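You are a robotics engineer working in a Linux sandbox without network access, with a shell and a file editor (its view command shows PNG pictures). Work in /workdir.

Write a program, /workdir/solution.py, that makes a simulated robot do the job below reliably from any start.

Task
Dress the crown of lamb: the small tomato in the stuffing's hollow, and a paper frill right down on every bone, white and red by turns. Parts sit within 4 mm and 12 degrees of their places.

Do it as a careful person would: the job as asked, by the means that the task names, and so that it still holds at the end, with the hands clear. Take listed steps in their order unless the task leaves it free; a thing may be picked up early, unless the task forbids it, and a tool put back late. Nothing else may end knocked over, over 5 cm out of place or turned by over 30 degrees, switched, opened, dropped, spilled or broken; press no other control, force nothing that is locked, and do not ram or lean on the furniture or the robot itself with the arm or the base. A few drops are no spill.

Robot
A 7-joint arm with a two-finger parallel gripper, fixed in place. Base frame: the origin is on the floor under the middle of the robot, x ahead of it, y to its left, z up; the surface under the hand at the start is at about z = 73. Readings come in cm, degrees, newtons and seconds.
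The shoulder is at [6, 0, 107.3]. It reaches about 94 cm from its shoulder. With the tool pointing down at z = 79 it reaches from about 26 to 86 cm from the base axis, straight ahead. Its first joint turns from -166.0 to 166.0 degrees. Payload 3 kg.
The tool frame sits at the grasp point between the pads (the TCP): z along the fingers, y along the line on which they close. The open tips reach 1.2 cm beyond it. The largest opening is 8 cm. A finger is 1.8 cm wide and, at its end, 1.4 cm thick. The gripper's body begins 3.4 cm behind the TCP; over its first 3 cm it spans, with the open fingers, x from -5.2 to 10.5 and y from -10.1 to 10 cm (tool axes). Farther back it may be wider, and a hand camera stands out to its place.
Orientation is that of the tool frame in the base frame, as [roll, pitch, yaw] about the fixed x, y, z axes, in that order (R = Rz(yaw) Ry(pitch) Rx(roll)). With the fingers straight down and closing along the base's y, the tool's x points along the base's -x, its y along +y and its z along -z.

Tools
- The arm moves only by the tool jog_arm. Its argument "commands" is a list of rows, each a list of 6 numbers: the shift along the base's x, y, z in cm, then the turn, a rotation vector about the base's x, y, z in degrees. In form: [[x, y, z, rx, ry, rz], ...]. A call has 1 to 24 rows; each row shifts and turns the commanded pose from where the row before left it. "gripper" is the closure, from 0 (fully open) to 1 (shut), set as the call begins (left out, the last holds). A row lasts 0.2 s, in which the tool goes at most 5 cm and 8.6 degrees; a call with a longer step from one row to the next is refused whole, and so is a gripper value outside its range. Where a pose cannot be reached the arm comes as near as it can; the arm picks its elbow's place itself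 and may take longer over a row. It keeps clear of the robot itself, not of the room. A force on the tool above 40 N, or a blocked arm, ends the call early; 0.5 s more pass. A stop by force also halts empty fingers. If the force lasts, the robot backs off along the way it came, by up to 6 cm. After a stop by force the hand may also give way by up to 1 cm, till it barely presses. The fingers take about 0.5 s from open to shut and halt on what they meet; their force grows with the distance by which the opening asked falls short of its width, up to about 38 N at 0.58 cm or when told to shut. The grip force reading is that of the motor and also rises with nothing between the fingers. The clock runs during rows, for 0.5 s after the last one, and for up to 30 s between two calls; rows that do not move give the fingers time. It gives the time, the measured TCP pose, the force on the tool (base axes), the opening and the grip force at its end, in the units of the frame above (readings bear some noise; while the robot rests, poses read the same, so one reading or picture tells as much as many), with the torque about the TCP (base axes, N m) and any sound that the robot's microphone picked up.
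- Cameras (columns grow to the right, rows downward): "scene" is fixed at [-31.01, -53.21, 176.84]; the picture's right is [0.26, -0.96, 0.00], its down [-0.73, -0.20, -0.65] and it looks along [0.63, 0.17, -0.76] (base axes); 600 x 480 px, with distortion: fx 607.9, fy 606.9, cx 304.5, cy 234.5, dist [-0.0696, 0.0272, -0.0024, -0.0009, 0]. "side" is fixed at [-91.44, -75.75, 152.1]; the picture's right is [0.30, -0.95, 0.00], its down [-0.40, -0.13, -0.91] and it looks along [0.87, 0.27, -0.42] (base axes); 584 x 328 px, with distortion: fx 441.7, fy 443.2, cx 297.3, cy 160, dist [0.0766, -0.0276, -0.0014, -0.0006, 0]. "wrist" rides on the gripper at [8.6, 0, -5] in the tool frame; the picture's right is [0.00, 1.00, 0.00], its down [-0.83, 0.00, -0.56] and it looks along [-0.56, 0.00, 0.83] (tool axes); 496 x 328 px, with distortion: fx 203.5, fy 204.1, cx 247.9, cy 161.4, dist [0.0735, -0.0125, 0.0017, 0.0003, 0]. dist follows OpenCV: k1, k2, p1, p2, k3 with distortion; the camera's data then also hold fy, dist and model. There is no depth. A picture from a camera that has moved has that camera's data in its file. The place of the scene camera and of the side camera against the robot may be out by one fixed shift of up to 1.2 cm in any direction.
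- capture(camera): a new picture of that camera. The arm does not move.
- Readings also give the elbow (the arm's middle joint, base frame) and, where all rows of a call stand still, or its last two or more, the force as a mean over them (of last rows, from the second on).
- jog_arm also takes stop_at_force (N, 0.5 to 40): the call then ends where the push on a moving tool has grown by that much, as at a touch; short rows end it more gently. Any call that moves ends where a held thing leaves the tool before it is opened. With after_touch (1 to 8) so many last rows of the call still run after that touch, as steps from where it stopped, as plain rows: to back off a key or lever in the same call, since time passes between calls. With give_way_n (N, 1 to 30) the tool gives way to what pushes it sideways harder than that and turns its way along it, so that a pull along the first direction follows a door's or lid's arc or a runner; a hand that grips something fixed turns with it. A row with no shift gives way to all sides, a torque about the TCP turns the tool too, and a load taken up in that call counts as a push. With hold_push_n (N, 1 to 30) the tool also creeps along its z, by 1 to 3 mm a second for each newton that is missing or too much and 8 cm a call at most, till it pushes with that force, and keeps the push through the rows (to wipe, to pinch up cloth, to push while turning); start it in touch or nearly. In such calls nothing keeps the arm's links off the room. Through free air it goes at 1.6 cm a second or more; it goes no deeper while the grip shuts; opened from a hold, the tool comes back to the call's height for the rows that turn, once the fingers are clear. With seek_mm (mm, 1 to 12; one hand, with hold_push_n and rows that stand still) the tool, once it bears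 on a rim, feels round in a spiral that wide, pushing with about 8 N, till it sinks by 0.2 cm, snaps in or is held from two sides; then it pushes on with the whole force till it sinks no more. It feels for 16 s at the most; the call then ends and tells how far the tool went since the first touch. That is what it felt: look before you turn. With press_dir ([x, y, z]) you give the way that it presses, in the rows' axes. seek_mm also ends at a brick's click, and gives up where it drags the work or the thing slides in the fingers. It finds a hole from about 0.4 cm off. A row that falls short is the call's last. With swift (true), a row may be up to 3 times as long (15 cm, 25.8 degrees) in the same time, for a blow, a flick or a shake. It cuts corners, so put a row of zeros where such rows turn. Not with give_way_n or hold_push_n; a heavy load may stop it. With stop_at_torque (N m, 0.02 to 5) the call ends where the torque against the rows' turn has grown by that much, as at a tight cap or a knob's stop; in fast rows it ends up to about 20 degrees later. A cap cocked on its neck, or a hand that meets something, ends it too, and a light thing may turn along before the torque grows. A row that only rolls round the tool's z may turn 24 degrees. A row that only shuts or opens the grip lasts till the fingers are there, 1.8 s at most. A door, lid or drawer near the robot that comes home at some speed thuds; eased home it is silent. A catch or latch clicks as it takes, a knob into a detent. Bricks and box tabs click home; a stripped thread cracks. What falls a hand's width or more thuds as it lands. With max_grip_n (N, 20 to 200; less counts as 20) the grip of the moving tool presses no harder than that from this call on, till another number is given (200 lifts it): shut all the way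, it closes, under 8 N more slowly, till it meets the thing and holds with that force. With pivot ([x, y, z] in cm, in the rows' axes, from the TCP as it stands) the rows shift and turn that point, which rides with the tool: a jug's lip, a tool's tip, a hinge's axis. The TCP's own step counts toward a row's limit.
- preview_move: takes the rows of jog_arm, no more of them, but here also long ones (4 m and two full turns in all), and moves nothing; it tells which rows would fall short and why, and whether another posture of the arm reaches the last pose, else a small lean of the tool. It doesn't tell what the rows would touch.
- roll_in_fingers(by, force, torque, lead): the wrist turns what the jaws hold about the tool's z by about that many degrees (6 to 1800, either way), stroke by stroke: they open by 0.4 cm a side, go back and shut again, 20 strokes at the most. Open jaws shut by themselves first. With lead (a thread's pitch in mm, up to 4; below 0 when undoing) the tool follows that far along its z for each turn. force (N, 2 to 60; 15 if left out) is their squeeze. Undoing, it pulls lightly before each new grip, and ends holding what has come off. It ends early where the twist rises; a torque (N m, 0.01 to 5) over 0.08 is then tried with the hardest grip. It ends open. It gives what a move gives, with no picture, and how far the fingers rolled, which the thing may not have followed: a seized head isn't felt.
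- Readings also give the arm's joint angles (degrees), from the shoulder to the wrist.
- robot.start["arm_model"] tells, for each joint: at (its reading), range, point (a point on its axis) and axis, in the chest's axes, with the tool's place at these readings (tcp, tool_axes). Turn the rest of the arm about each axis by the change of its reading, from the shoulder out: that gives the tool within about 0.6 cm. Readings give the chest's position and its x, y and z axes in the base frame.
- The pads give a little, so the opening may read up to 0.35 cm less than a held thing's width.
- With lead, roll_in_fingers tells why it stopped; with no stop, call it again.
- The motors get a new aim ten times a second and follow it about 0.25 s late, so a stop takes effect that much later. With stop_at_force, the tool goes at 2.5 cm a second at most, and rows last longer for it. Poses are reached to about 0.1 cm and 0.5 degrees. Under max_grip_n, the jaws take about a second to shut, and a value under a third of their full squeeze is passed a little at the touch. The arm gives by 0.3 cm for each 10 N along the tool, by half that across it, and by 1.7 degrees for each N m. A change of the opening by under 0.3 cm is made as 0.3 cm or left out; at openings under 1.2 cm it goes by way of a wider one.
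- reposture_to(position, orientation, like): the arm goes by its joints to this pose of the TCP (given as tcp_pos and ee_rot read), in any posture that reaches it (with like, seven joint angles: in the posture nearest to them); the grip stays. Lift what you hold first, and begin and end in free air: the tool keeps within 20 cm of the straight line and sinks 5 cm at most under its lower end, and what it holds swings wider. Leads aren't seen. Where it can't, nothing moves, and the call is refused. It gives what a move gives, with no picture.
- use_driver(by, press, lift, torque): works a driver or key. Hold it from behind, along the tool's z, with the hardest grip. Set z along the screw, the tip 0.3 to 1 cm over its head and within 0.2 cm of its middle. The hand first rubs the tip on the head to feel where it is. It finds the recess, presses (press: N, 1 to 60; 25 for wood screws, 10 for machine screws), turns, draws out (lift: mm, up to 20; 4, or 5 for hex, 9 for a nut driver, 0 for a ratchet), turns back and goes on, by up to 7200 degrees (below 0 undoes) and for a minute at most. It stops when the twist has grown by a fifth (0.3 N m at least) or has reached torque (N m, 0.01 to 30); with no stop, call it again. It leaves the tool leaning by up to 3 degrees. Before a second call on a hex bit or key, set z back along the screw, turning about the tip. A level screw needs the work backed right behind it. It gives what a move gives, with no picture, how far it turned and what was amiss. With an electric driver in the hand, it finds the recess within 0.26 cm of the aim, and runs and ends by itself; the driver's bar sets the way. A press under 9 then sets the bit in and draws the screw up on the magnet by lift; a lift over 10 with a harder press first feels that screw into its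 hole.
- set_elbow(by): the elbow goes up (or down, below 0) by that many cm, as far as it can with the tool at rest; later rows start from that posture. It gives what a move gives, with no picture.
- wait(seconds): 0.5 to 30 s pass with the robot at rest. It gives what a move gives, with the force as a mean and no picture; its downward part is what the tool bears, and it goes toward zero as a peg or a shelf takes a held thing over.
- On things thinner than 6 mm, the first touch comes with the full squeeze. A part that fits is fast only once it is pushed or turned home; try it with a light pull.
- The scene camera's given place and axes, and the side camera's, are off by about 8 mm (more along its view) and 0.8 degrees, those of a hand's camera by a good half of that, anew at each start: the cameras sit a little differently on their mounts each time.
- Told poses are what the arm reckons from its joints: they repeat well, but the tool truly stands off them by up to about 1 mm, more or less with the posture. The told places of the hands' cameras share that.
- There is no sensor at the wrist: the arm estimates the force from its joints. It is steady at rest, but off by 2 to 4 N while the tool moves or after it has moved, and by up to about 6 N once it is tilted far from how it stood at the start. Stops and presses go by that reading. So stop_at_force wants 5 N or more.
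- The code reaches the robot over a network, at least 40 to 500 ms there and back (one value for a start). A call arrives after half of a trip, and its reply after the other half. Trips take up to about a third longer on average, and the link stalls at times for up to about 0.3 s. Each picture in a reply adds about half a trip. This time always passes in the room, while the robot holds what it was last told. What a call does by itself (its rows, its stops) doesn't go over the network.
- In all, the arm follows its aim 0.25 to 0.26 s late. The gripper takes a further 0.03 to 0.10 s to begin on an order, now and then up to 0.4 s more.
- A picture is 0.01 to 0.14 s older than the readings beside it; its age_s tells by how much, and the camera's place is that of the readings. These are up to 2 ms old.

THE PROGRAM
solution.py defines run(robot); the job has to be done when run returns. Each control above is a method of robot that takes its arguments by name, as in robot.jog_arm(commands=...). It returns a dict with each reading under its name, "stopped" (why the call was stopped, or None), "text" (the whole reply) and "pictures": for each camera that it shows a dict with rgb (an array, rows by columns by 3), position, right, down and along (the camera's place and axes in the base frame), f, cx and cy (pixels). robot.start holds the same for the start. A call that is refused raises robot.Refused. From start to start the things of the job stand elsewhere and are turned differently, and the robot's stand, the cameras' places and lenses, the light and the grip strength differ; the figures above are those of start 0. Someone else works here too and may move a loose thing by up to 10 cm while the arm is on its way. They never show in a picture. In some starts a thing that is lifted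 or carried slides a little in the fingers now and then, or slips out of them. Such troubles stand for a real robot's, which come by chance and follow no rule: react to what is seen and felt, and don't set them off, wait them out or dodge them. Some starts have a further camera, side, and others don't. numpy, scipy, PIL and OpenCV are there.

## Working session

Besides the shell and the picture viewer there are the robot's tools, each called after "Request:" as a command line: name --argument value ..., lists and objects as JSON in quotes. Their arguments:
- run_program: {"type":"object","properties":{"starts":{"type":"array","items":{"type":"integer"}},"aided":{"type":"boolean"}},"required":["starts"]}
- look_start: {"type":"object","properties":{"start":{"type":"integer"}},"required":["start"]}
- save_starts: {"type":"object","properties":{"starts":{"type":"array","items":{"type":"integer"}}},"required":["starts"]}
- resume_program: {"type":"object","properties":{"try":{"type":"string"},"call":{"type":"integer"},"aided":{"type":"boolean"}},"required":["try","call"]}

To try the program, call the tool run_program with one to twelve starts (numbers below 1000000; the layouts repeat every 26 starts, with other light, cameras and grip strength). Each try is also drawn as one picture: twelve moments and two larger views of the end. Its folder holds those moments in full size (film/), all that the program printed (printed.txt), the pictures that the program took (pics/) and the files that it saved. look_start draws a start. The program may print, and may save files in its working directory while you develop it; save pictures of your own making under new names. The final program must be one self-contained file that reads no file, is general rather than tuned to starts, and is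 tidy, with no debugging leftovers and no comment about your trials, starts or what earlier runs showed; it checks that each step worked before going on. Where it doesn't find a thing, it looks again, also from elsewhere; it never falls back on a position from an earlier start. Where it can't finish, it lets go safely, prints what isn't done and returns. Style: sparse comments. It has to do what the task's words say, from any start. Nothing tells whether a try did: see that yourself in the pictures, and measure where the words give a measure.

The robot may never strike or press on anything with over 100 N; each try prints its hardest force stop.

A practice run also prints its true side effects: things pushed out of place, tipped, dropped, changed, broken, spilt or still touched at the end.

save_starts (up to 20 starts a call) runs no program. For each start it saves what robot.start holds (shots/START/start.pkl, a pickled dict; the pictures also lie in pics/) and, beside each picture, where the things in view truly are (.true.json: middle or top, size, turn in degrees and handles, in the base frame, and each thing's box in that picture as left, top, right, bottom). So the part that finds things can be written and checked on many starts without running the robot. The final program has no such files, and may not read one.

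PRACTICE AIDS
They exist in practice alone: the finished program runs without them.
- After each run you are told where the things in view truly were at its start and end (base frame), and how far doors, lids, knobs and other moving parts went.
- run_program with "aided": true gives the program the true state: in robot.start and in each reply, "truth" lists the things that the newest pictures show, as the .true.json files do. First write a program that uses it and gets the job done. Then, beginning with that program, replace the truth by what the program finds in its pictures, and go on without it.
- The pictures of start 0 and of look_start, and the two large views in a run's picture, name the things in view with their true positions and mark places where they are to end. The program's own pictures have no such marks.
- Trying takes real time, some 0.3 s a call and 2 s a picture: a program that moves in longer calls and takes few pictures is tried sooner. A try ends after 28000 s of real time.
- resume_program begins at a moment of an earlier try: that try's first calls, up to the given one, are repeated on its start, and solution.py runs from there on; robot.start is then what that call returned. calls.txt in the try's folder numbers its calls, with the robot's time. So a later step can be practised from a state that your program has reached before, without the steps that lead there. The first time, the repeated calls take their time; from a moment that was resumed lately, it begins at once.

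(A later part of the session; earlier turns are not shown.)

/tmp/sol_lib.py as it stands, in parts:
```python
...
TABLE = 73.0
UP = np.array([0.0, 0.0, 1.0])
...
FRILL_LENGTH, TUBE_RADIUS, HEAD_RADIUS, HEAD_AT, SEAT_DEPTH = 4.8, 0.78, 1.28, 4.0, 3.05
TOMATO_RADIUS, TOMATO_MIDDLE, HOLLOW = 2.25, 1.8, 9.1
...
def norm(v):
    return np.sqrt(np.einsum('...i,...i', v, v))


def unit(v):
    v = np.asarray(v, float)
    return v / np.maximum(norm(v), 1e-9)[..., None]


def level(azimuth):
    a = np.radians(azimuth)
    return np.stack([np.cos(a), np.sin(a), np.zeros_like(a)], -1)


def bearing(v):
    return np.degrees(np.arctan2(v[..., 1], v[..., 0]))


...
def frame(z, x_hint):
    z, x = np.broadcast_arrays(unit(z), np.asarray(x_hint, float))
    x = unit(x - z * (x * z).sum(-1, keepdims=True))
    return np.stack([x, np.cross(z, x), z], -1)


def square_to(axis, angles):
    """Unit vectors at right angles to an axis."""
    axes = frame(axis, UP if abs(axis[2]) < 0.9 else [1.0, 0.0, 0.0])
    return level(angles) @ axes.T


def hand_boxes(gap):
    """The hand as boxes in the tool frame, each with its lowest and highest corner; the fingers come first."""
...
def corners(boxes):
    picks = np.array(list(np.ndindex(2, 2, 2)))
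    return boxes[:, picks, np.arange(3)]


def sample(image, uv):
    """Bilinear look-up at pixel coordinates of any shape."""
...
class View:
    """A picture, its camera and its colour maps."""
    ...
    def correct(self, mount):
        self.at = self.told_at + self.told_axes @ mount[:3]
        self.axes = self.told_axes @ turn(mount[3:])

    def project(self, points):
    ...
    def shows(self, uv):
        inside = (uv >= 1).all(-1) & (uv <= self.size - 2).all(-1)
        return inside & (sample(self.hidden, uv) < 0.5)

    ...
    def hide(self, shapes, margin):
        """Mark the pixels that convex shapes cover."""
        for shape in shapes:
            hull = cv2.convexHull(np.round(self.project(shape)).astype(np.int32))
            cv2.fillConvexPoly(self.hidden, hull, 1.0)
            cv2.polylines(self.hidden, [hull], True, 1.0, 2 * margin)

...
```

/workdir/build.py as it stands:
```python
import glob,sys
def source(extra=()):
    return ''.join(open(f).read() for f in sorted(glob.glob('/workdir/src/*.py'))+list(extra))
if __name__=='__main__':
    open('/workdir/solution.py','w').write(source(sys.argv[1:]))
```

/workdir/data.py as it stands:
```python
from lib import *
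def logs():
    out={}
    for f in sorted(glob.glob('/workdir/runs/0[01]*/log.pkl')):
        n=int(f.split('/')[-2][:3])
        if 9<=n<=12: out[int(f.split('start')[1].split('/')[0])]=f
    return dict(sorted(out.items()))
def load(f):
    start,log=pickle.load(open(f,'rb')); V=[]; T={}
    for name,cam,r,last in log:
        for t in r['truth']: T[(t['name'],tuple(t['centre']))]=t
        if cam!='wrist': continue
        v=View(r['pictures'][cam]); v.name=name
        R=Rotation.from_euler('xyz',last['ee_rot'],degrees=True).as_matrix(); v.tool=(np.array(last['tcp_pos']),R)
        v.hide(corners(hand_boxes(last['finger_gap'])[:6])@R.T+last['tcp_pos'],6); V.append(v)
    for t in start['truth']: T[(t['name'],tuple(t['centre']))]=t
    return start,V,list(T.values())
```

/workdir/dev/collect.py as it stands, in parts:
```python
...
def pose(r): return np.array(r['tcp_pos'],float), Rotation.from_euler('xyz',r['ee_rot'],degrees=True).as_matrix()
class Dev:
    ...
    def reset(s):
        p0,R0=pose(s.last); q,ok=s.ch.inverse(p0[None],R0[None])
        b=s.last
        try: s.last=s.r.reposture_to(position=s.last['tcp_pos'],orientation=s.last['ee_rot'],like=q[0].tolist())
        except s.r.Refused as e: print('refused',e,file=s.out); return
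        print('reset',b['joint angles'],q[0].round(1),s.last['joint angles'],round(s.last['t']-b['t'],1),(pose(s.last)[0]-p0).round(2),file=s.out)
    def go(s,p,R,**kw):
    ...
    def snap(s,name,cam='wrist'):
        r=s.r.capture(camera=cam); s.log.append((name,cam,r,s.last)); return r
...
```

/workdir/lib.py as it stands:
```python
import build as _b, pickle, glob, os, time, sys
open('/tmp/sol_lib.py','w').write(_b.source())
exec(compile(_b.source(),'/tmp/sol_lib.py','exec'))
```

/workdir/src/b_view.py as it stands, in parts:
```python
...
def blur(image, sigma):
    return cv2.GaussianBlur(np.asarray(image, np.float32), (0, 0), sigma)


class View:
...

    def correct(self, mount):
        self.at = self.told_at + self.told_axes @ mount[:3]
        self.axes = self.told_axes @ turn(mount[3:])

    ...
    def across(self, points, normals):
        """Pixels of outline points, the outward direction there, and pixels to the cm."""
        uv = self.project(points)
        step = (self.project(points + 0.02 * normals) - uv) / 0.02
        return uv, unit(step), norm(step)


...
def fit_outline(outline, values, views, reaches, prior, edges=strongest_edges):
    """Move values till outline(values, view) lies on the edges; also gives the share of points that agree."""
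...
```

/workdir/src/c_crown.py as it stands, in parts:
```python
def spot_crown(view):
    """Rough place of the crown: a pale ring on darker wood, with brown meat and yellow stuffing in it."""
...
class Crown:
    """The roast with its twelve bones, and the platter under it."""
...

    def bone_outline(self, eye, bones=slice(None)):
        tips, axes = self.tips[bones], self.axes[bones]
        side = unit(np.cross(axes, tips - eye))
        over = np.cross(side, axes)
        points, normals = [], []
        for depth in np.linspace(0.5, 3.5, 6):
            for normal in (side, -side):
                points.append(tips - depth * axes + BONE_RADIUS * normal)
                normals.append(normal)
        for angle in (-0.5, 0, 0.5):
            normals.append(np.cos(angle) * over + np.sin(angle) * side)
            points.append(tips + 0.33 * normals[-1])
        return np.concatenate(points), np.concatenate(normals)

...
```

```bash
cd /workdir && cat >> data.py <<'E'
CAL=pickle.load(open('/workdir/calib.pkl','rb')) if os.path.exists('/workdir/calib.pkl') else {}
def ready(s):
    start,V,T=load(logs()[s]); cr=Crown(CAL[s][0])
    for v in V:
        v.correct(CAL[s][1]); v.hidden[:]=0; p,R=v.tool; v.hide(corners(hand_boxes(8)[:6])@R.T+p,6)
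    return start,V,T,cr
def gray(a,lo,hi): return cv2.cvtColor(np.clip((a-lo)/(hi-lo)*255,0,255).astype('u1'),cv2.COLOR_GRAY2BGR)
def sheet(ims,cols,f='v/a.png',sc=1):
    ims=list(ims)
    h=max(i.shape[0] for i in ims); w=max(i.shape[1] for i in ims)
    ims=[np.pad(i,((0,h-i.shape[0]),(0,w-i.shape[1]),(0,0))) for i in ims]
    while len(ims)%cols: ims.append(ims[0]*0)
    cv2.imwrite(f,cv2.resize(np.vstack([np.hstack(ims[i:i+cols]) for i in range(0,len(ims),cols)]),None,fx=sc,fy=sc,interpolation=cv2.INTER_AREA))
E
cat > t_col.py <<'E'
from data import *
rng=np.random.default_rng(0)
for s in logs():
    start,V,T,cr=ready(s); F=[t for t in T if t['name']=='paper frill' and not t['tilt']]
    W=[];Rd=[];Wd=[];Pl=[]
    yaw=[t for t in T if 'lamb' in t['name']][0]['yaw']+90.; X=level(yaw);Y=np.cross(UP,X)
    for v in V[5:11]:
        for t in F:
            P=np.array(t['centre'])+np.linspace(-1.5,1.6,6)[:,None]*UP; uv=v.project(P); uv=uv[v.shows(uv)]
            if not len(uv): continue
            c=np.c_[sample(v.red,uv),sample(v.warm-v.red,uv),sample(v.light,uv)]
            (Rd if np.median(c[:,0])>.6 else W).append(c)
        P=cr.middle+rng.uniform(-36,-16,(300,1))*X+rng.uniform(0,39,(300,1))*Y; uv=v.project(P); uv=uv[v.shows(uv)]
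        if len(uv): Wd.append(np.c_[sample(v.red,uv),sample(v.warm-v.red,uv),sample(v.light,uv)])
    f=lambda L:' '.join('%.2f/%.2f/%.2f'%tuple(x) for x in np.percentile(np.vstack(L),[4,50,96],axis=0).T[:2])
    if s%2==0 or s in(1,3): print(s,'W',f(W),'| R',f(Rd),'| wood',f(Wd))
ims=[]
for s in (21,38,15,3):
    start,V,T,cr=ready(s); v=V[5] if s!=15 else V[6]
    ims+=[v.rgb[:,:,::-1],gray(v.warm,-.1,1.1),gray(v.red-(v.warm-v.red),-.5,1.2)]
sheet(ims,3)
E
python3 t_col.py
```

```text
0 W 0.01/0.07/0.12 -0.03/0.04/0.10 | R 0.93/1.17/1.37 -0.06/0.03/0.12 | wood 0.24/0.29/0.33 0.24/0.33/0.38
1 W -0.04/0.03/0.11 -0.03/0.03/0.12 | R 0.96/1.18/1.35 -0.03/0.06/0.17 | wood 0.20/0.24/0.32 0.23/0.33/0.41
2 W 0.00/0.06/0.14 -0.03/0.02/0.12 | R 0.99/1.19/1.38 -0.04/0.05/0.15 | wood 0.23/0.27/0.34 0.24/0.32/0.39
3 W 0.01/0.16/0.25 0.07/0.18/0.26 | R 1.20/1.37/1.66 0.10/0.19/0.32 | wood 0.29/0.40/0.44 0.29/0.50/0.58
4 W -0.02/0.07/0.21 -0.02/0.08/0.22 | R 1.02/1.24/1.44 -0.01/0.13/0.27 | wood 0.21/0.28/0.38 0.25/0.37/0.49
6 W -0.05/0.03/0.10 -0.05/0.04/0.13 | R 0.93/1.20/1.36 -0.03/0.08/0.18 | wood 0.19/0.24/0.32 0.25/0.33/0.42
8 W -0.02/0.04/0.10 -0.02/0.03/0.10 | R 0.97/1.18/1.36 -0.01/0.06/0.15 | wood 0.23/0.26/0.34 0.24/0.33/0.41
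10 W -0.03/0.07/0.18 -0.06/0.02/0.17 | R 1.04/1.23/1.40 -0.05/0.07/0.18 | wood 0.21/0.26/0.37 0.23/0.32/0.43
12 W -0.04/0.05/0.12 -0.04/0.04/0.13 | R 1.03/1.19/1.35 -0.04/0.07/0.18 | wood 0.20/0.26/0.33 0.27/0.33/0.42
14 W -0.01/0.06/0.12 -0.03/0.04/0.13 | R 0.96/1.18/1.40 -0.04/0.03/0.14 | wood 0.23/0.26/0.34 0.25/0.32/0.40
16 W -0.02/0.03/0.11 -0.04/0.02/0.11 | R 0.92/1.16/1.38 -0.05/0.04/0.14 | wood 0.23/0.26/0.31 0.27/0.33/0.38
18 W 0.04/0.09/0.17 0.01/0.08/0.17 | R 0.98/1.20/1.39 -0.05/0.05/0.19 | wood 0.19/0.33/0.40 0.18/0.39/0.50
20 W -0.04/0.02/0.10 -0.03/0.02/0.12 | R 0.92/1.09/1.28 -0.06/0.00/0.12 | wood 0.19/0.23/0.30 0.24/0.33/0.40
22 W -0.07/-0.00/0.07 -0.04/0.04/0.17 | R 0.86/1.11/1.31 -0.04/0.04/0.13 | wood 0.17/0.23/0.28 0.23/0.35/0.44
24 W 0.05/0.12/0.22 0.01/0.11/0.20 | R 1.00/1.24/1.41 0.00/0.11/0.26 | wood 0.30/0.34/0.40 0.33/0.40/0.48
38 W 0.04/0.11/0.20 -0.02/0.06/0.17 | R 1.07/1.27/1.44 0.00/0.10/0.19 | wood 0.28/0.32/0.39 0.29/0.35/0.43
```

View /workdir/v/a.png

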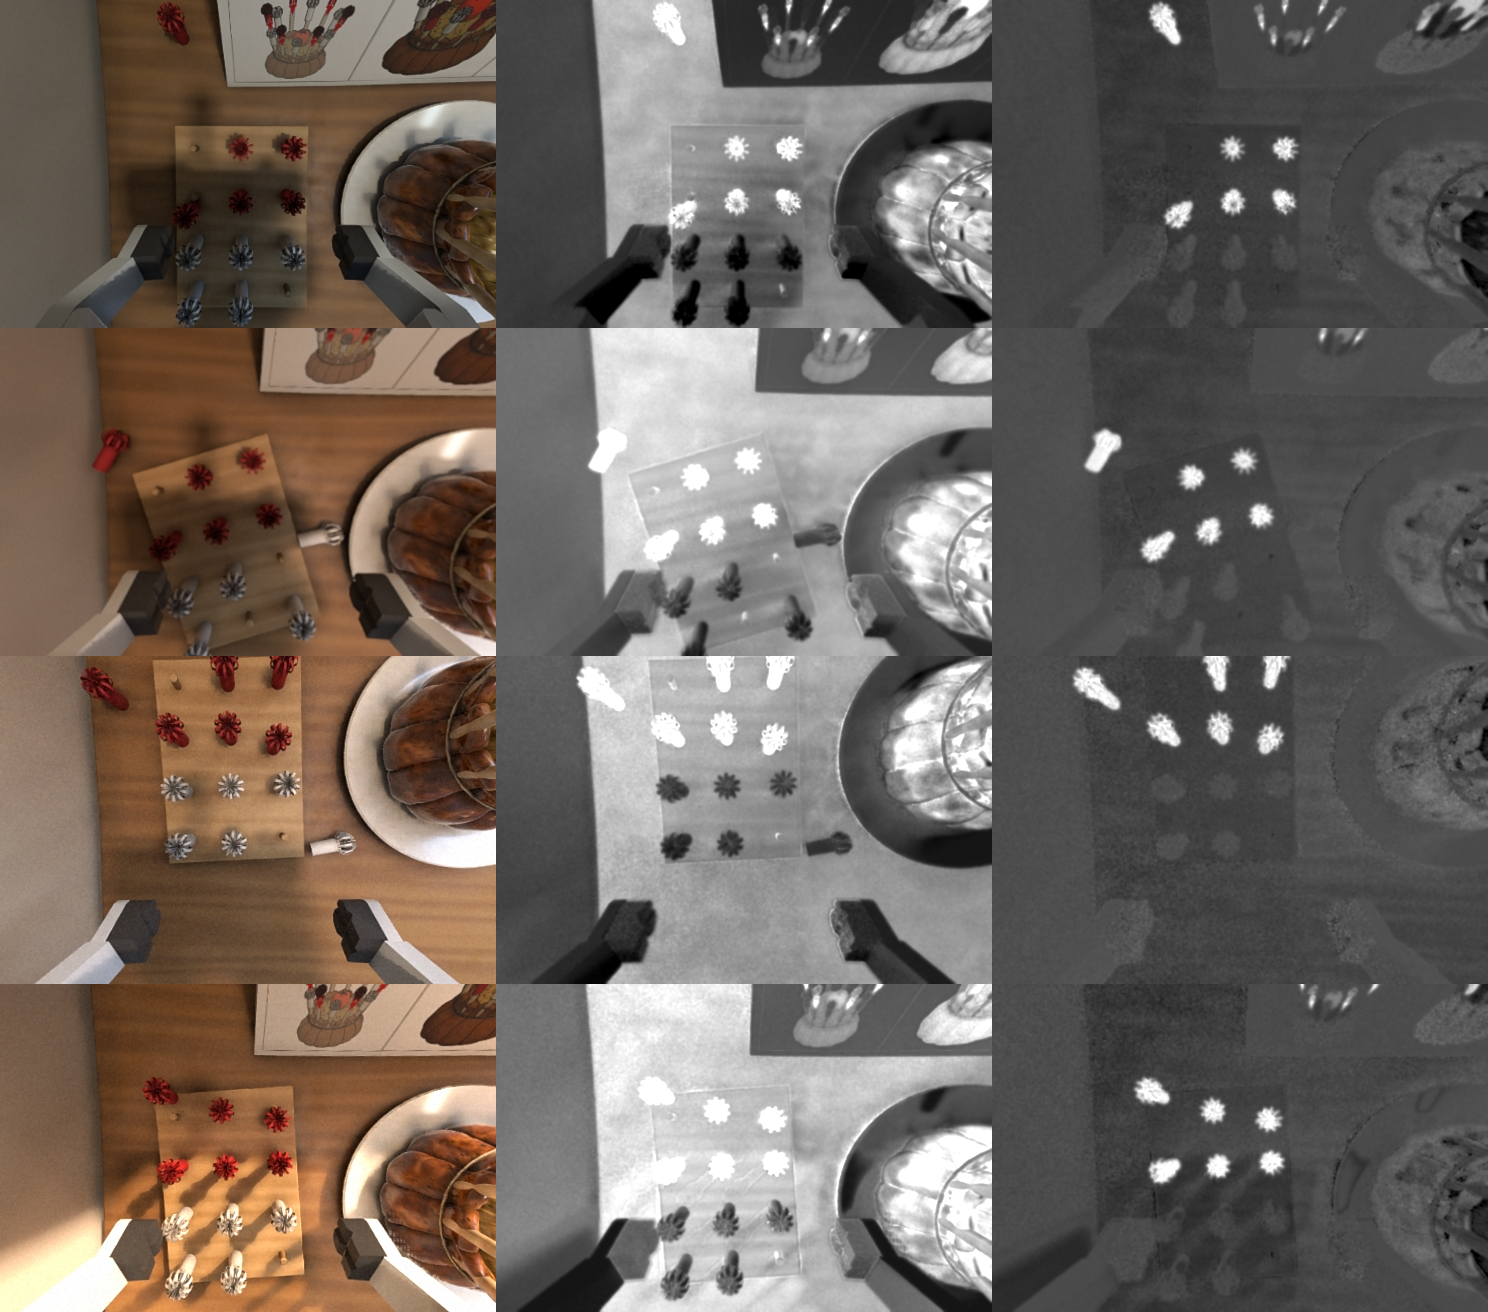

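```bash
cd /workdir && sed -n '1,/^def run/p' dev/collect.py | head -n -1 > dev/devbase.py && cat > dev/wall.py <<'E'
def run(robot):
    a=Dev(robot); a.reset()
    C,sc=spot_crown(View(robot.start['pictures']['scene'])); az=bearing(C-a.ch.shoulder)
    a.go(C+32*UP,frame(-UP,-level(az))); r=a.snap('hub')
    c=[t for t in r['truth']+robot.start['truth'] if 'lamb' in t['name']][0]
    C=np.r_[c['centre'][:2],73]; X=level(c['yaw']+90.); Y=np.cross(UP,X)
    for x in (-15,0):
        R=frame(-UP+1.0*Y,-Y)
        a.go(C+x*X+30*Y+18*UP,R,gripper=.97); a.go(C+x*X+38*Y+15*UP,R)
        for k in range(2):
            a.last=robot.jog_arm(commands=[[*(.4*Y),0,0,0]]*20,stop_at_force=6)
            if a.last['stopped']: break
        p,T=pose(a.last); tips=corners(hand_boxes(.24)[[0,3]]).reshape(-1,3)@T.T+p
        print(x,a.last['stopped'],round(((tips-C)@Y).max(),2),a.last['ft_force'])
        a.go(C+x*X+30*Y+18*UP,R)
E
python3 build.py dev/devbase.py dev/wall.py
```

```text
(no output)
```

Request:
run_program --starts '[12,5]' --aided true

```text
start 12: the program ran to its end; ended at 22 s after 11 calls; force stops 0; side effects: none; picture: runs/013_start12/film.png
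truly, at the start (base frame, cm): paper frill middle [54.0, 36.7, 76.4], turned 107.0 degrees; paper frill middle [65.0, 40.2, 76.4], turned 107.0 degrees; paper frill middle [35.5, 20.7, 75.4], turned -30.0 degrees; paper frill middle [66.7, 34.8, 76.4], turned 107.0 degrees; paper frill middle [57.3, 26.1, 76.4], turned 107.0 degrees; paper frill middle [68.4, 29.5, 76.4], turned 107.0 degrees; paper frill middle [59.5, 38.5, 76.4], turned 107.0 degrees; paper frill middle [75.0, 47.4, 74.1], turned -119.0 degrees; paper frill middle [61.2, 33.1, 76.4], turned 107.0 degrees; paper frill middle [72.2, 36.6, 76.4], turned 107.0 degrees; paper frill middle [65.3, 23.2, 74.1], turned -138.0 degrees; paper frill middle [73.9, 31.2, 76.4], turned 107.0 degrees; small tomato middle [51.5, -11.6, 74.8], turned 83.0 degrees; lamb crown roast middle [64.5, 7.0, 80.5], turned -90.0 degrees; serving platter middle [64.5, 7.0, 74.0], turned 90.0 degrees; frill board middle [63.9, 34.0, 74.3], turned -73.0 degrees
truly, at the end (base frame, cm): paper frill middle [54.0, 36.7, 76.4], turned 107.0 degrees; paper frill middle [65.0, 40.2, 76.4], turned 107.0 degrees; paper frill middle [35.5, 20.7, 75.4], turned -30.0 degrees; paper frill middle [66.7, 34.8, 76.4], turned 107.0 degrees; paper frill middle [57.3, 26.1, 76.4], turned 107.0 degrees; paper frill middle [68.4, 29.5, 76.4], turned 107.0 degrees; paper frill middle [59.5, 38.5, 76.4], turned 107.0 degrees; paper frill middle [75.0, 47.4, 74.1], turned -119.0 degrees; paper frill middle [61.2, 33.1, 76.4], turned 107.0 degrees; paper frill middle [72.2, 36.6, 76.4], turned 107.0 degrees; paper frill middle [65.3, 23.2, 74.1], turned -138.0 degrees; paper frill middle [73.9, 31.2, 76.4], turned 107.0 degrees; small tomato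 middle [51.5, -11.6, 74.8], turned 83.0 degrees; frill board middle [63.9, 34.0, 74.3], turned -73.0 degrees; lamb crown roast middle [64.5, 7.0, 80.5], turned -90.0 degrees; serving platter middle [64.5, 7.0, 74.0], turned 90.0 degrees
-15 stopped in row 11: the force on the tool changed by as much as was asked; the commanded pose now lies on the row's line, as far along as the tool got 42.99 [0.9, -1.0, 0.1]
0 stopped in row 11: the force on the tool changed by as much as was asked; the commanded pose now lies on the row's line, as far along as the tool got 43.01 [-0.2, -0.4, 1.7]

start 5: the program ran to its end; ended at 26 s after 12 calls; force stops 0; side effects: none; picture: runs/013_start5/film.png
truly, at the start (base frame, cm): paper frill middle [21.6, 59.2, 76.4], turned 137.0 degrees; paper frill middle [25.8, 67.3, 76.4], turned 144.0 degrees; paper frill middle [25.7, 55.3, 76.4], turned 137.0 degrees; paper frill middle [33.7, 63.8, 76.4], turned 137.0 degrees; paper frill middle [29.8, 51.5, 76.4], turned 137.0 degrees; paper frill middle [37.7, 60.0, 76.4], turned 137.0 degrees; paper frill middle [28.4, 78.3, 75.4], turned 68.0 degrees; paper frill middle [36.1, 82.4, 75.4], turned -96.0 degrees; paper frill middle [29.7, 59.6, 76.4], turned 137.0 degrees; paper frill middle [37.6, 68.0, 76.4], turned 137.0 degrees; paper frill middle [33.8, 55.7, 76.4], turned 137.0 degrees; paper frill middle [44.3, 65.1, 76.4], turned -28.0 degrees; small tomato middle [64.1, 31.6, 74.8], turned 111.0 degrees; lamb crown roast middle [51.3, 47.0, 80.5], turned -45.0 degrees
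truly, at the end (base frame, cm): paper frill middle [21.6, 59.2, 76.4], turned 137.0 degrees; paper frill middle [25.8, 67.3, 76.4], turned 144.0 degrees; paper frill middle [25.7, 55.3, 76.4], turned 137.0 degrees; paper frill middle [33.7, 63.8, 76.4], turned 137.0 degrees; paper frill middle [29.8, 51.5, 76.4], turned 137.0 degrees; paper frill middle [37.7, 60.0, 76.4], turned 137.0 degrees; paper frill middle [28.4, 78.3, 75.4], turned 68.0 degrees; paper frill middle [36.1, 82.4, 75.4], turned -96.0 degrees; paper frill middle [29.7, 59.6, 76.4], turned 137.0 degrees; paper frill middle [37.6, 68.0, 76.4], turned 137.0 degrees; paper frill middle [33.8, 55.7, 76.4], turned 137.0 degrees; paper frill middle [44.3, 65.1, 76.4], turned -28.0 degrees; small tomato middle [64.1, 31.6, 74.8], turned 111.0 degrees; frill board middle [31.7, 61.7, 74.3], turned -43.0 degrees; lamb crown roast middle [51.3, 47.0, 80.5], turned -45.0 degrees; crown roast leaflet middle [62.3, 75.8, 86.3], turned -44.0 degrees
-15 stopped in row 11: the force on the tool changed by as much as was asked; the commanded pose now lies on the row's line, as far along as the tool got 43.02 [1.5, -1.8, 1.9]
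0 stopped in row 11: the force on the tool changed by as much as was asked; the commanded pose now lies on the row's line, as far along as the tool got 43.03 [2.1, -2.4, 3.4]
```

```bash
cd /workdir && python3 - <<'E'
p='/workdir/src/b_view.py'
s=open(p).read()
s=s.replace('''    def correct(self, mount):''','''    def sort_colours(self, wood):
        """Maps from -1 to 1 that tell red things and white things from the wood, whose warmth is given."""
        crimson = 2 * self.red - self.warm
        plain = np.where(cv2.dilate(crimson, np.ones((5, 5))) > 0.4, 0, blur(self.warm, 2))
        around = cv2.morphologyEx(plain, cv2.MORPH_CLOSE, np.ones((61, 61)))
        ground = np.clip(blur(around, 4), wood - 0.2, wood + 0.1)
        self.colours = {'red': np.clip((crimson - 0.5) / 0.3, -1, 1),
                        'white': np.clip((ground - 0.22 - self.warm) / 0.13, -1, 1)}
        self.rough = blur(abs(self.light - blur(self.light, 2.5)), 1.5)

    def correct(self, mount):''')
open(p,'w').write(s)
E
cat >> src/c_crown.py <<'E'


def wood_warmth(views, crown):
    ring = crown.platter + np.array([15.0, 17, 19])[:, None, None] * level(np.arange(0.0, 360, 5))
    values = [sample(view.warm, uv)[view.shows(uv)] for view in views for uv in [view.project(ring)]]
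    return float(np.percentile(np.concatenate(values), 55))
E
cat >> data.py <<'E'
_ready=ready
def ready(s):
    start,V,T,cr=_ready(s); w=wood_warmth(V[:5],cr)
    for v in V: v.sort_colours(w)
    return start,V,T,cr
E
cat > t_col.py <<'E'
from data import *
ims=[]
for s,k in ((21,5),(38,8),(3,10),(23,6),(22,3)):
    start,V,T,cr=ready(s); v=V[k]
    ims+=[v.rgb[:,:,::-1],np.dstack([gray(v.colours['white'],-1,1)[...,0],gray(v.colours['white'],-1,1)[...,0],gray(np.maximum(v.colours['white'],v.colours['red']),-1,1)[...,0]]),gray(v.rough,0,.2)]
sheet(ims,3)
E
python3 t_col.py
```

```text
(no output)
```

View /workdir/v/a.png

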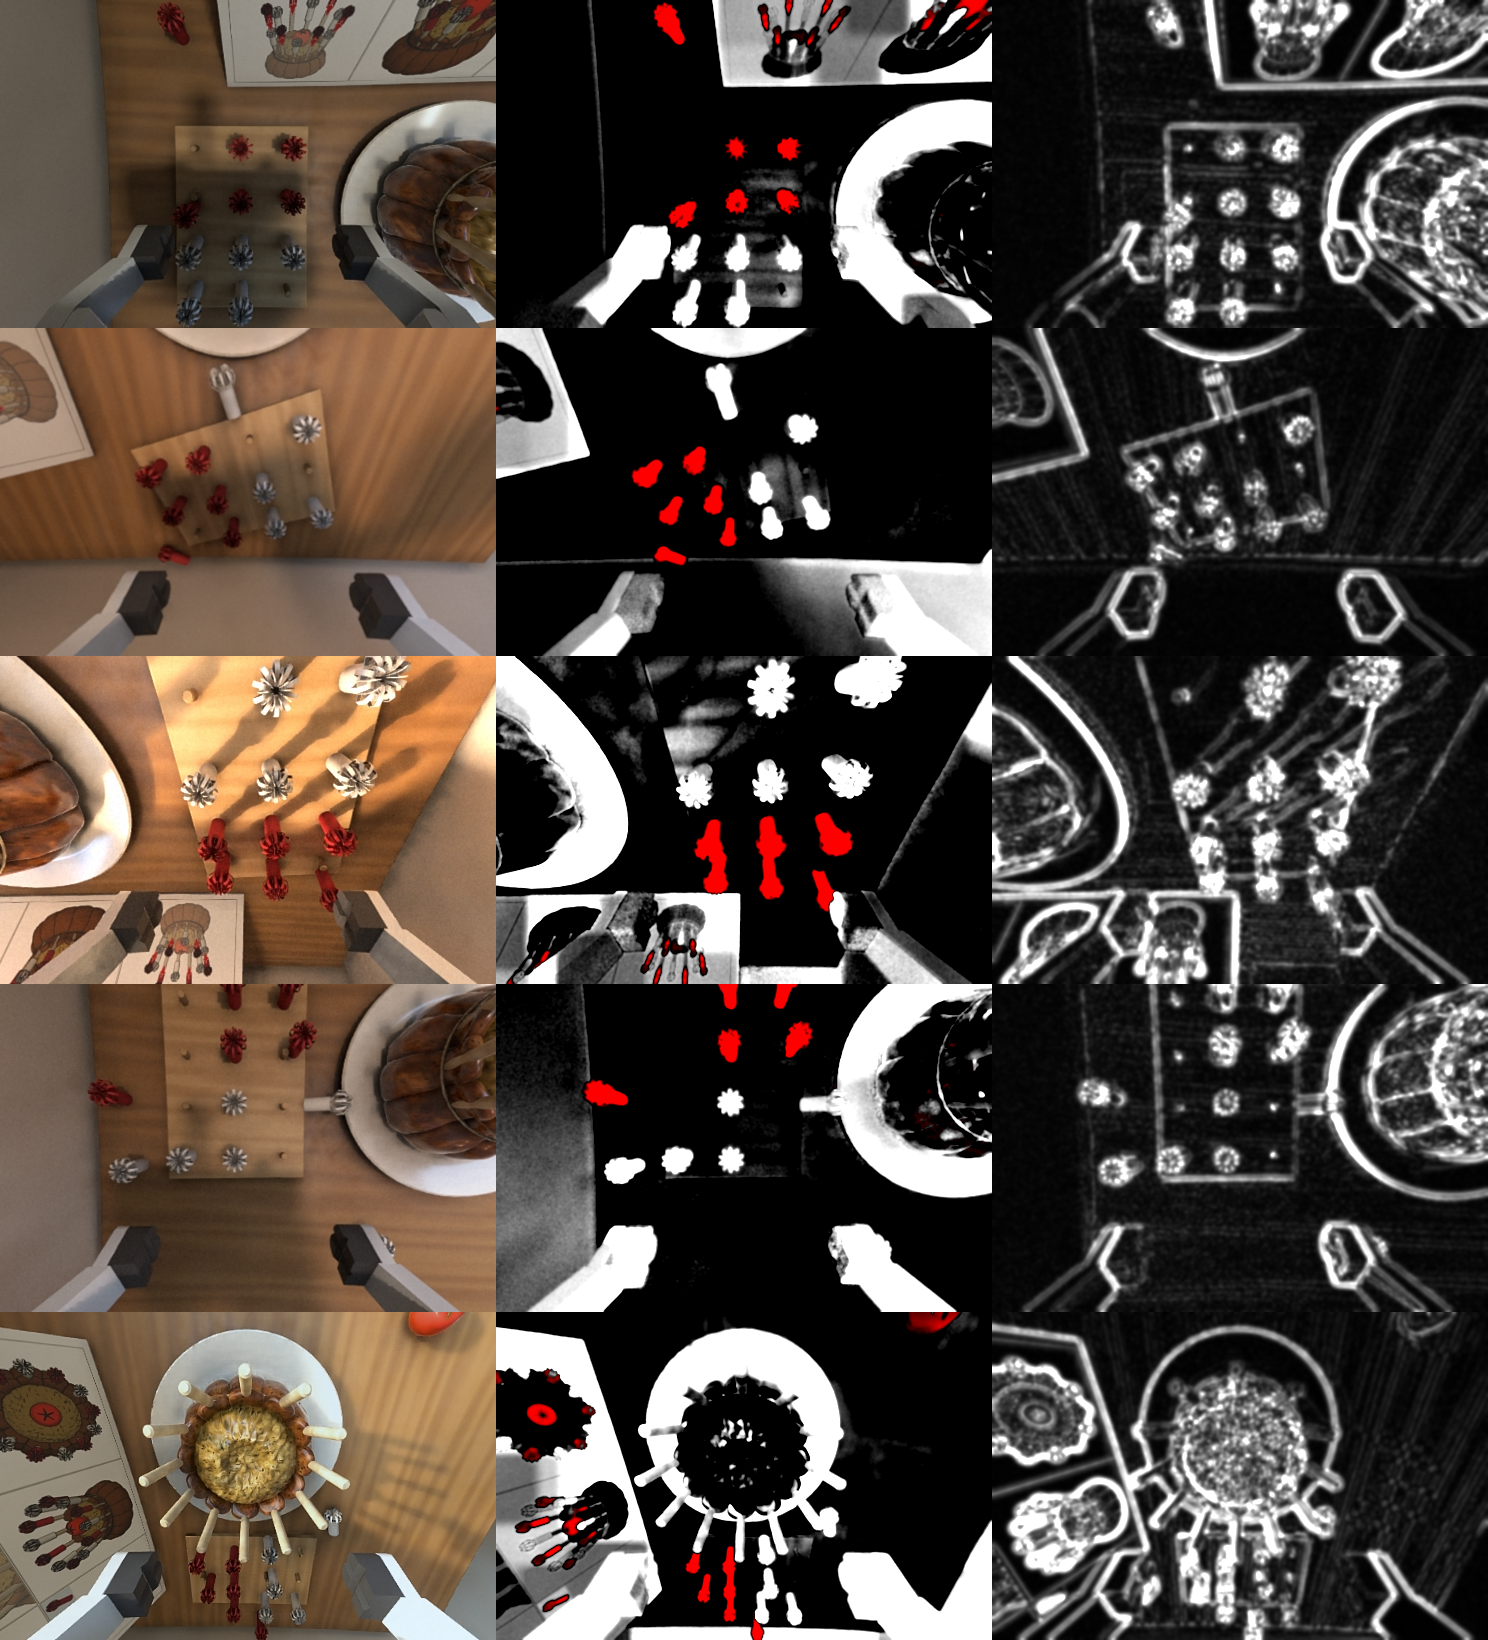

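```bash
cd /workdir && python3 - <<'E'
p='/workdir/src/b_view.py'
s=open(p).read()
i=s.index('    def sort_colours'); j=s.index('    def correct(self')
s=s[:i]+'''    def sort_colours(self, wood):
        """Maps from -1 to 1 that tell red, white and orange things from the wood, whose warmth is given."""
        crimson = 2 * self.red - self.warm
        reddish = cv2.dilate(crimson, np.ones((5, 5))) > 0.4
        upper = cv2.morphologyEx(np.where(reddish, 0, blur(self.warm, 2)), cv2.MORPH_CLOSE, np.ones((61, 61)))
        plain = np.clip(np.where(reddish, upper, self.warm) * 128, 0, 255).astype(np.uint8)
        ground = np.clip(np.minimum(blur(upper, 4), cv2.medianBlur(plain, 81) / 128 + 0.07), wood - 0.22, wood + 0.1)
        self.tints = {'red': (crimson - 0.5) / 0.3, 'white': np.float32(ground - 0.22 - self.warm) / 0.13,
                      'tomato': (self.red - 0.4 * wood - 0.5) / 0.25}
        self.colours = {name: np.clip(tint, -1, 1) for name, tint in self.tints.items()}
        self.rough = np.clip(blur(abs(self.light - blur(self.light, 2.5)), 1.5) / 0.035 - 1, -1, 1)

'''+s[j:]
open(p,'w').write(s)
p='/workdir/src/c_crown.py'
s=open(p).read()
s=s.replace('''    def bone_outline(''','''    def hides(self, eye, points):
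        """Whether the roast's body stands between the eye and each point."""
        rays = eye - points
        rise = np.maximum(rays[..., 2], 1e-3)
        hidden = np.zeros(rise.shape, bool)
        for height, radius in ((3, 8.4), (5, 8.6), (7, 8.0), (9, 7.4), (10.5, 7.2)):
            share = (TABLE + height - points[..., 2]) / rise
            hidden |= (share > 0) & (norm((points + share[..., None] * rays - self.middle)[..., :2]) < radius)
        return hidden

    def bone_outline(''')
open(p,'w').write(s)
E
cat > src/d_things.py <<'E'


def colour_edges(colour):
    """An edge finder for the border of a thing of this colour."""
    def edges(view, points, normals, reach):
        uv, out, scale = view.across(points, normals)
        steps = np.linspace(-1, 1, 33)
        line = uv[:, None] + (np.maximum(reach * scale, 2)[:, None] * steps)[..., None] * out[:, None]
        tint, half = np.clip(view.tints[colour], -2.5, 2.5), 0.8 * out[:, None]
        fall = sample(tint, line - half) - sample(tint, line + half)
        best = np.argmax(fall * np.exp(-0.5 * steps ** 2), 1)
        edge = line[np.arange(len(uv)), best]
        inner, outer = (sample(view.colours[colour], edge + shift * out) for shift in (-2.5, 2.5))
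        usable = view.shows(line).all(1) & (best > 0) & (best < len(steps) - 1)
        return edge, out, usable * np.clip(np.minimum(inner + 0.3, 0.5 - outer), 0, 1)
    return edges


def spheroid_outline(middle, axis, radius, half_height, eye, count):
    normals = square_to(unit(middle - eye), np.arange(count) * 360 / count)
    stretched = radius ** 2 * normals + (half_height ** 2 - radius ** 2) * np.outer(normals @ axis, axis)
    return middle + stretched / np.sqrt((stretched * normals).sum(1))[:, None], normals


class Frill:
    """A paper tube with a ruffled head; the axis runs from the open foot to the head."""

    def __init__(self, colour, head, axis):
        self.colour, self.head, self.axis = colour, np.array(head, float), unit(axis)
        self.foot = self.head - HEAD_AT * self.axis
        self.middle = self.at(FRILL_LENGTH / 2)
        self.upright = self.axis[2] > 0.97

    def at(self, height):
        return self.foot + np.multiply.outer(height, self.axis)

    def balls(self):
        rim = self.at(HEAD_AT + 0.1) + 0.62 * square_to(self.axis, np.arange(0.0, 360, 45))
        return np.concatenate([self.at(np.array([0.5, 1.3, 2.1, 2.9])), rim]), np.repeat([0.85, 0.72], [4, 8])

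    def outline(self, eye):
        side = unit(np.cross(self.axis, self.middle - eye))
        over = np.cross(side, self.axis)
        points, normals = map(list, spheroid_outline(self.at(3.9), self.axis, 1.2, 0.9, eye, 20))
        for normal in (side, -side):
            points += list(self.at(np.linspace(0.3, 2.7, 6)) + TUBE_RADIUS * normal)
            normals += [normal] * 6
        away = -np.sign(self.axis @ (eye - self.foot)) * np.sign(over @ (self.foot - eye))
        for angle in np.linspace(-0.9, 0.9, 5):
            spoke = away * np.cos(angle) * over + np.sin(angle) * side
            rim = np.cross(np.cross(self.axis, spoke), self.foot - eye)
            points.append(self.foot + TUBE_RADIUS * spoke)
            normals.append(unit(rim) * np.sign(rim @ (spoke - self.axis)))
        return np.array(points), np.array(normals)

    def inside(self):
        """Points well within the head, and within the tube."""
        head = self.at(3.85) + np.vstack([0.7 * square_to(self.axis, np.arange(0.0, 360, 45)), 0.4 * self.axis])
        tube = self.at(np.linspace(0.5, 2.5, 4))[:, None] + 0.4 * square_to(self.axis, np.arange(0.0, 360, 120))
        return head, tube.reshape(-1, 3)

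    def fitted(self, views, reaches, stiffness=0.02):
        sides = square_to(self.axis, np.array([0.0, 90]))

        def moved(values):
            return Frill(self.colour, self.head + values[:3], self.axis + values[3:] @ sides / HEAD_AT)

        values, share = fit_outline(lambda values, view: moved(values).outline(view.at), np.zeros(5), views, reaches,
                                    lambda values: values * [1, 1, 1, stiffness * 50, stiffness * 50],
                                    colour_edges(self.colour))
        return moved(values), share


class Tomato:
    colour = 'tomato'

    def __init__(self, middle):
        self.middle = np.array(middle, float)

    def balls(self):
        return self.middle + 0.5 * level(np.arange(0.0, 360, 60)), np.full(6, 1.85)

    def outline(self, eye):
        return spheroid_outline(self.middle, UP, TOMATO_RADIUS, TOMATO_MIDDLE, eye, 32)

    def inside(self):
        return [self.middle + 1.5 * level(np.arange(0.0, 360, 30))]

    def fitted(self, views, reaches):
        values, share = fit_outline(lambda values, view: Tomato(values).outline(view.at), self.middle, views, reaches,
                                    lambda values: values - self.middle, colour_edges(self.colour))
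        return Tomato(values), share


def showing(thing, views, crown):
    """The views in which the whole thing should be seen."""
    points = np.concatenate(thing.inside())
    return [view for view in views
            if view.shows(view.project(points)).all() and not crown.hides(view.at, points).any()]


def filled(thing, view):
    """From -1 to 1: how well the thing's place in the view is filled with its colour."""
    return min(sample(view.colours[thing.colour], view.project(part)).mean() for part in thing.inside())


def blobs(views, crown, spots, maps, radius):
    """Spots at which a ball of this radius shows in the maps of all views, the best first."""
    total, count = np.zeros(len(spots)), np.zeros(len(spots))
    for view, image in zip(views, maps):
        live = np.flatnonzero(count - total < 3)
        uv = view.project(spots[live])
        seen = view.shows(uv) & ~crown.hides(view.at, spots[live])
        live, uv = live[seen], uv[seen]
        pixels = radius * view.focal[0] / ((spots[live] - view.at) @ view.axes[:, 2])
        sizes = 3 * 1.4 ** np.arange(8)
        layers = np.stack([sample(blur(image, size * 0.45), uv) for size in sizes])
        total[live] += layers[abs(np.log(pixels / sizes[:, None])).argmin(0), np.arange(len(live))]
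        count[live] += 1
    score = np.where((count >= 2) & (count - total < 3), total / (count + 0.7), -1)
    spots, score = spots[score > 0.3], score[score > 0.3]
    found = []
    while len(spots) and len(found) < 40:
        found.append(spots[np.argmax(score)])
        far = norm(spots - found[-1]) > 1.6 * radius
        spots, score = spots[far], score[far]
    return found


def all_directions(count):
    index = np.arange(count) + 0.5
    height = 1 - 2 * index / count
    return level(137.508 * index) * np.sqrt(1 - height ** 2)[:, None] + np.outer(height, UP)


def frill_at(colour, head, views, crown):
    """The frill that best explains a head seen at this place, and how well it does."""
    axes = all_directions(500)
    axes = axes[(head[2] - HEAD_AT * axes[:, 2] > TABLE - 0.7) & (axes[:, 2] > -0.5)]
    tube = head - np.linspace(1.4, 3.7, 5)[:, None] * axes[:, None]
    total = 0
    for view in views:
        uv = view.project(tube)
        seen = view.shows(uv) & ~crown.hides(view.at, tube)
        total = total + (seen * (sample(blur(view.colours[colour], 2), uv) - 0.7)).mean(1)
    frill = Frill(colour, head, axes[np.argmax(total)])
    views = showing(frill, views, crown)
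    if len(views) < 2:
        return frill, 0
    frill, share = frill.fitted(views, (0.7, 0.5, 0.35, 0.25))
    fill = np.mean([filled(frill, view) for view in views])
    return frill, share * (fill > 0.6)


def find_frills(colour, views, crown, spots):
    maps = [np.minimum(view.colours[colour], view.rough if colour == 'white' else 1) for view in views]
    tried = [frill_at(colour, head, views, crown) for head in blobs(views, crown, spots, maps, HEAD_RADIUS)]
    found = []
    for frill, share in sorted(tried, key=lambda pair: -pair[1]):
        frill.share = share
        if share > 0.15 and all(norm(frill.middle - other.middle) > 1.5 and norm(frill.head - other.head) > 2 for other in found):
            found.append(frill)
    return found
E
cat > t_fr.py <<'E'
from data import *
S=[int(a) for a in sys.argv[1:]] or logs()
E=[]
for s in S:
    start,V,T,cr=ready(s); F=[t for t in T if t['name']=='paper frill']; t0=time.time()
    c=[t for t in T if 'lamb' in t['name']][0]; yaw=c['yaw']+90.; X=level(yaw);Y=np.cross(UP,X); off=np.r_[cr.middle[:2]-c['centre'][:2],0]
    g=np.stack(np.meshgrid(np.arange(-36,21.5,.5),np.arange(-22,41.5,.5),np.arange(1,6,.5)),-1).reshape(-1,3)
    g=g[(norm(g[:,:2])>9.5)&((g[:,0]<17.5)|(g[:,1]>28))]; spots=cr.middle+g@np.array([X,Y,UP])
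    U=V[:-3] if len(V)>11 else V
    D=find_frills('white',U,cr,spots)+find_frills('red',U,cr,spots)
    P=np.array([t['centre'] for t in F])+off; o=[]; hit=set(); sh=[]
    for d in D:
        k=norm(P-d.middle).argmin(); e=d.middle-P[k]; tilt=np.degrees(np.arccos(d.axis[2]))
        if norm(e)>1: o.append(f'FP {d.colour} {(np.array([X,Y,UP])@(d.middle-cr.middle)).round(1)} t{tilt:.0f} s{d.share:.2f}')
        else:
            hit.add(k); E.append([*e,tilt-F[k]['tilt']]); sh.append(d.share)
            if F[k]['tilt'] or norm(e)>.3 or tilt>5: o.append(f"{d.colour} e{e.round(2)} t{tilt:.0f}/{F[k]['tilt']} s{d.share:.2f}")
    print(s,len(hit),'of',len(F),'min share %.2f'%min(sh),'%.1fs'%(time.time()-t0),'; '.join(o))
print(np.mean(E,0).round(2),np.std(E,0).round(2))
E
python3 t_fr.py
```

```text
0 12 of 12 min share 0.48 2.4s FP white [17.9 11.2  1. ] t61 s0.42; FP white [17.6 -5.5  2.9] t54 s0.25; FP white [-23.1  19.2   1.8] t82 s0.24; red e[0.15 0.19 0.04] t7/0 s0.73; red e[0.02 0.11 0.08] t6/0 s0.65
1 12 of 12 min share 0.44 2.4s white e[0.23 0.01 0.41] t2/0 s0.60; white e[ 0.02 -0.16  0.29] t2/0 s0.57; FP white [18.3 -5.5  2.7] t32 s0.32; FP white [ 19.2 -10.1   1.4] t32 s0.28; red e[-0.04  0.09  0.05] t6/0 s0.79
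2 12 of 12 min share 0.49 2.0s white e[ 0.05 -0.07  0.3 ] t0/0 s0.59; FP white [19.4 -5.6  1.3] t67 s0.41; red e[-0.07  0.1   0.03] t7/0 s0.66
3 12 of 12 min share 0.52 2.9s FP white [ 16.7 -11.2   1.1] t78 s0.45; FP white [ 16.4 -13.9   1.5] t95 s0.44; FP white [16.  -9.4  2.8] t39 s0.39; FP white [ 15.7 -13.6   3.7] t102 s0.25
4 12 of 12 min share 0.51 2.2s white e[-0.26 -0.23  0.36] t18/0 s0.53; FP white [19.3 31.1  1.2] t84 s0.40; FP white [  6.8 -10.1   1.7] t125 s0.30; FP white [10.5 -6.   2. ] t110 s0.29; red e[-0.12  0.17  0.01] t6/0 s0.74; red e[ 0.07  0.06 -0.  ] t5/0 s0.60; red e[-0.02  0.16 -0.05] t8/0 s0.60
5 11 of 12 min share 0.55 2.1s white e[ 0.1  -0.14  0.35] t1/0 s0.59; white e[ 0.1  -0.06  0.29] t3/0 s0.55; FP white [18.9 30.9  1. ] t87 s0.41; FP white [11.6 -3.1  2. ] t116 s0.35; red e[-0.08 -0.05  0.04] t6/0 s0.85
6 12 of 12 min share 0.47 2.1s white e[ 0.12 -0.16  0.37] t1/0 s0.63; red e[ 0.05 -0.02  0.02] t92/83 s0.76
7 11 of 12 min share 0.53 2.5s FP white [17.3 -9.7  1. ] t53 s0.43; FP white [ 16.5 -12.2   2.1] t58 s0.33; FP white [16.1 -9.8  3.6] t23 s0.22; red e[ 0.04 -0.01  0.04] t5/0 s0.77
8 11 of 12 min share 0.51 2.3s white e[ 0.   -0.01  0.15] t82/83 s0.54; FP white [17.2 28.5  1.7] t102 s0.27; FP white [17.4 -5.4  4.6] t48 s0.27; red e[-0.01  0.03  0.12] t5/0 s0.78
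9 12 of 12 min share 0.53 2.5s white e[ 0.04 -0.15  0.27] t4/0 s0.67; white e[ 0.01 -0.19  0.35] t1/0 s0.55; FP white [19.3 30.8  1.1] t86 s0.46; FP white [18.   8.5  0.6] t41 s0.36; red e[0.01 0.11 0.03] t7/0 s0.65
10 12 of 12 min share 0.50 2.3s white e[ 0.13 -0.05  0.28] t3/0 s0.66; FP white [-32.   15.8   0.4] t65 s0.44; FP white [ 17.3 -11.6   0.8] t56 s0.43; FP white [ 17.1 -14.    1.5] t78 s0.38; FP white [ 16.5 -10.6   3.3] t26 s0.30; FP white [ 18.8 -13.   -0. ] t54 s0.17; red e[-0.13  0.14 -0.14] t6/0 s0.75; red e[ 0.03  0.24 -0.04] t6/0 s0.69; red e[-0.21  0.25 -0.18] t4/0 s0.65
11 12 of 12 min share 0.54 2.1s red e[ 0.15  0.02 -0.03] t6/0 s0.60; red e[0.06 0.02 0.01] t5/0 s0.60
12 12 of 12 min share 0.55 2.3s white e[-0.08 -0.13  0.34] t81/83 s0.55; FP white [ 16.6 -16.2   1. ] t78 s0.50; FP white [-30.3  13.9   0.7] t83 s0.46; FP white [ 16.1 -13.3   1.8] t100 s0.40; FP white [ 16.9 -10.1   1. ] t38 s0.38; FP white [ 14.4 -12.6   4.2] t55 s0.35; FP white [ 16.1 -15.3   2.8] t67 s0.32; red e[-0.04 -0.04  0.02] t78/83 s0.88; red e[0.07 0.09 0.02] t9/0 s0.69; red e[ 0.09  0.13 -0.1 ] t6/0 s0.64; red e[ 0.04  0.1  -0.1 ] t6/0 s0.58; red e[ 0.15  0.05 -0.12] t6/0 s0.55
13 12 of 12 min share 0.53 2.2s FP white [17.8 32.3  1.2] t81 s0.41; FP white [17.2 15.6  1.3] t82 s0.40; FP white [16.4  4.6  3.1] t98 s0.18; red e[0.07 0.1  0.  ] t5/0 s0.69; red e[0.39 0.76 0.05] t36/0 s0.59
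14 11 of 12 min share 0.53 2.4s white e[-0.06 -0.16  0.3 ] t1/0 s0.56; FP white [16.  -9.8  1.4] t52 s0.38; FP white [ 15.9 -12.4   2.7] t116 s0.35; FP white [ 16.8 -11.5   4. ] t43 s0.22
15 12 of 12 min share 0.51 2.4s white e[ 0.07 -0.04  0.27] t82/83 s0.64; white e[ 0.03 -0.06  0.29] t1/0 s0.52; FP white [ 17.4 -11.4   1. ] t66 s0.50; FP white [ 17.2 -14.    1.2] t60 s0.44; FP white [ 15.6 -11.8   3.6] t29 s0.43; FP white [ 17.2 -13.    2.4] t28 s0.38; red e[0.08 0.06 0.07] t5/0 s0.65
16 11 of 12 min share 0.51 1.9s red e[0.04 0.13 0.05] t6/0 s0.83
17 12 of 12 min share 0.55 2.7s white e[-0.01  0.18  0.37] t2/0 s0.70; FP white [-29.   11.1   1.2] t91 s0.41; FP white [17.4 17.6  1.2] t84 s0.38; FP white [18.4 21.   0.7] t64 s0.30; FP white [16.5  7.8  2.3] t113 s0.29; red e[0.03 0.09 0.09] t8/0 s0.82
18 12 of 12 min share 0.42 2.3s white e[-0.14 -0.07  0.28] t2/0 s0.53; white e[-0.15  0.5   0.42] t26/0 s0.42; FP white [ 16.3 -17.7   1.7] t83 s0.41; FP white [ 16.6 -13.1   1.3] t37 s0.40; FP white [-20.4  26.    0.1] t49 s0.39; FP white [ 14.1 -16.6   5.1] t100 s0.36; FP white [17.2 -5.5  1.9] t67 s0.33; FP white [ 15.6 -18.8   3.7] t56 s0.26; red e[0.05 0.05 0.07] t6/0 s0.67
19 12 of 12 min share 0.47 2.3s white e[-0.02 -0.21  0.22] t1/0 s0.47; FP white [ 16.5 -10.6   0.8] t33 s0.39; FP white [ 16.1 -14.    1.5] t64 s0.38; FP white [ 15.2 -13.5   3.1] t41 s0.30; FP white [ 16.4 -15.3   4.8] t55 s0.21; red e[-0.05  0.04  0.05] t5/0 s0.76
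20 11 of 12 min share 0.45 2.1s white e[-0.45 -0.12  0.49] t27/0 s0.45; FP white [17.4 12.3  0.8] t73 s0.38; red e[0.04 0.09 0.06] t6/0 s0.67
21 12 of 12 min share 0.54 2.4s white e[-0.01 -0.26  0.21] t3/0 s0.65; white e[-0.12 -0.17  0.24] t1/0 s0.56; FP white [ 16.  -13.5   1.1] t110 s0.44; FP white [ 15.7 -10.5   1.7] t111 s0.40; FP white [16.  -9.7  3.1] t65 s0.27; red e[-0.12  0.1   0.17] t7/0 s0.79
22 12 of 12 min share 0.43 2.4s white e[0.16 0.01 0.28] t1/0 s0.63; white e[0.06 0.14 0.27] t81/83 s0.49; FP white [18.3 -6.6  2.1] t100 s0.33; red e[-0.63  0.58  0.32] t36/0 s0.43
23 11 of 12 min share 0.43 2.2s FP white [15.7 -9.2  1.8] t59 s0.30; FP white [14.4 -8.8  4.2] t53 s0.24; red e[0.15 0.18 0.03] t11/0 s0.81; red e[ 0.07  0.03 -0.01] t7/0 s0.65; FP red [16.3 37.1  0.4] t117 s0.54
24 12 of 12 min share 0.52 2.2s white e[ 0.15 -0.19  0.44] t3/0 s0.65; white e[-0.15 -0.13  0.26] t1/0 s0.61; white e[-0.14 -0.13  0.34] t1/0 s0.56; white e[-0.1  -0.13  0.26] t1/0 s0.54; white e[-0.08 -0.09  0.31] t1/0 s0.54; FP white [19.2 30.7  1. ] t86 s0.42; FP white [17.5 -3.9  4. ] t67 s0.29; red e[ 0.14 -0.    0.14] t94/83 s0.77
25 11 of 12 min share 0.45 1.9s white e[-0.49  0.3   0.42] t28/0 s0.45; FP white [18.6 -5.8  2.4] t35 s0.39; FP white [11.3 -4.4  1.4] t99 s0.29; FP white [10.5 -5.1  2.9] t67 s0.25; red e[0.15 0.05 0.05] t5/0 s0.78; red e[0.14 0.06 0.  ] t6/0 s0.62
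38 11 of 12 min share 0.53 2.4s FP white [-30.1  13.9   1.1] t93 s0.47; FP white [15.6 -8.9  3.6] t47 s0.34; FP white [ 16.3 -13.6   2.8] t33 s0.30; FP white [ 18.3 -13.3  -0.5] t57 s0.29; FP white [ 17.1 -12.6   1.9] t19 s0.28; red e[-0.09 -0.03  0.03] t76/83 s0.82; red e[0.09 0.14 0.03] t7/0 s0.65; red e[-0.    0.07  0.01] t6/0 s0.63; red e[-0.05  0.06  0.07] t6/0 s0.54
[-0.    0.    0.13  3.09] [0.09 0.11 0.11 4.22]
```

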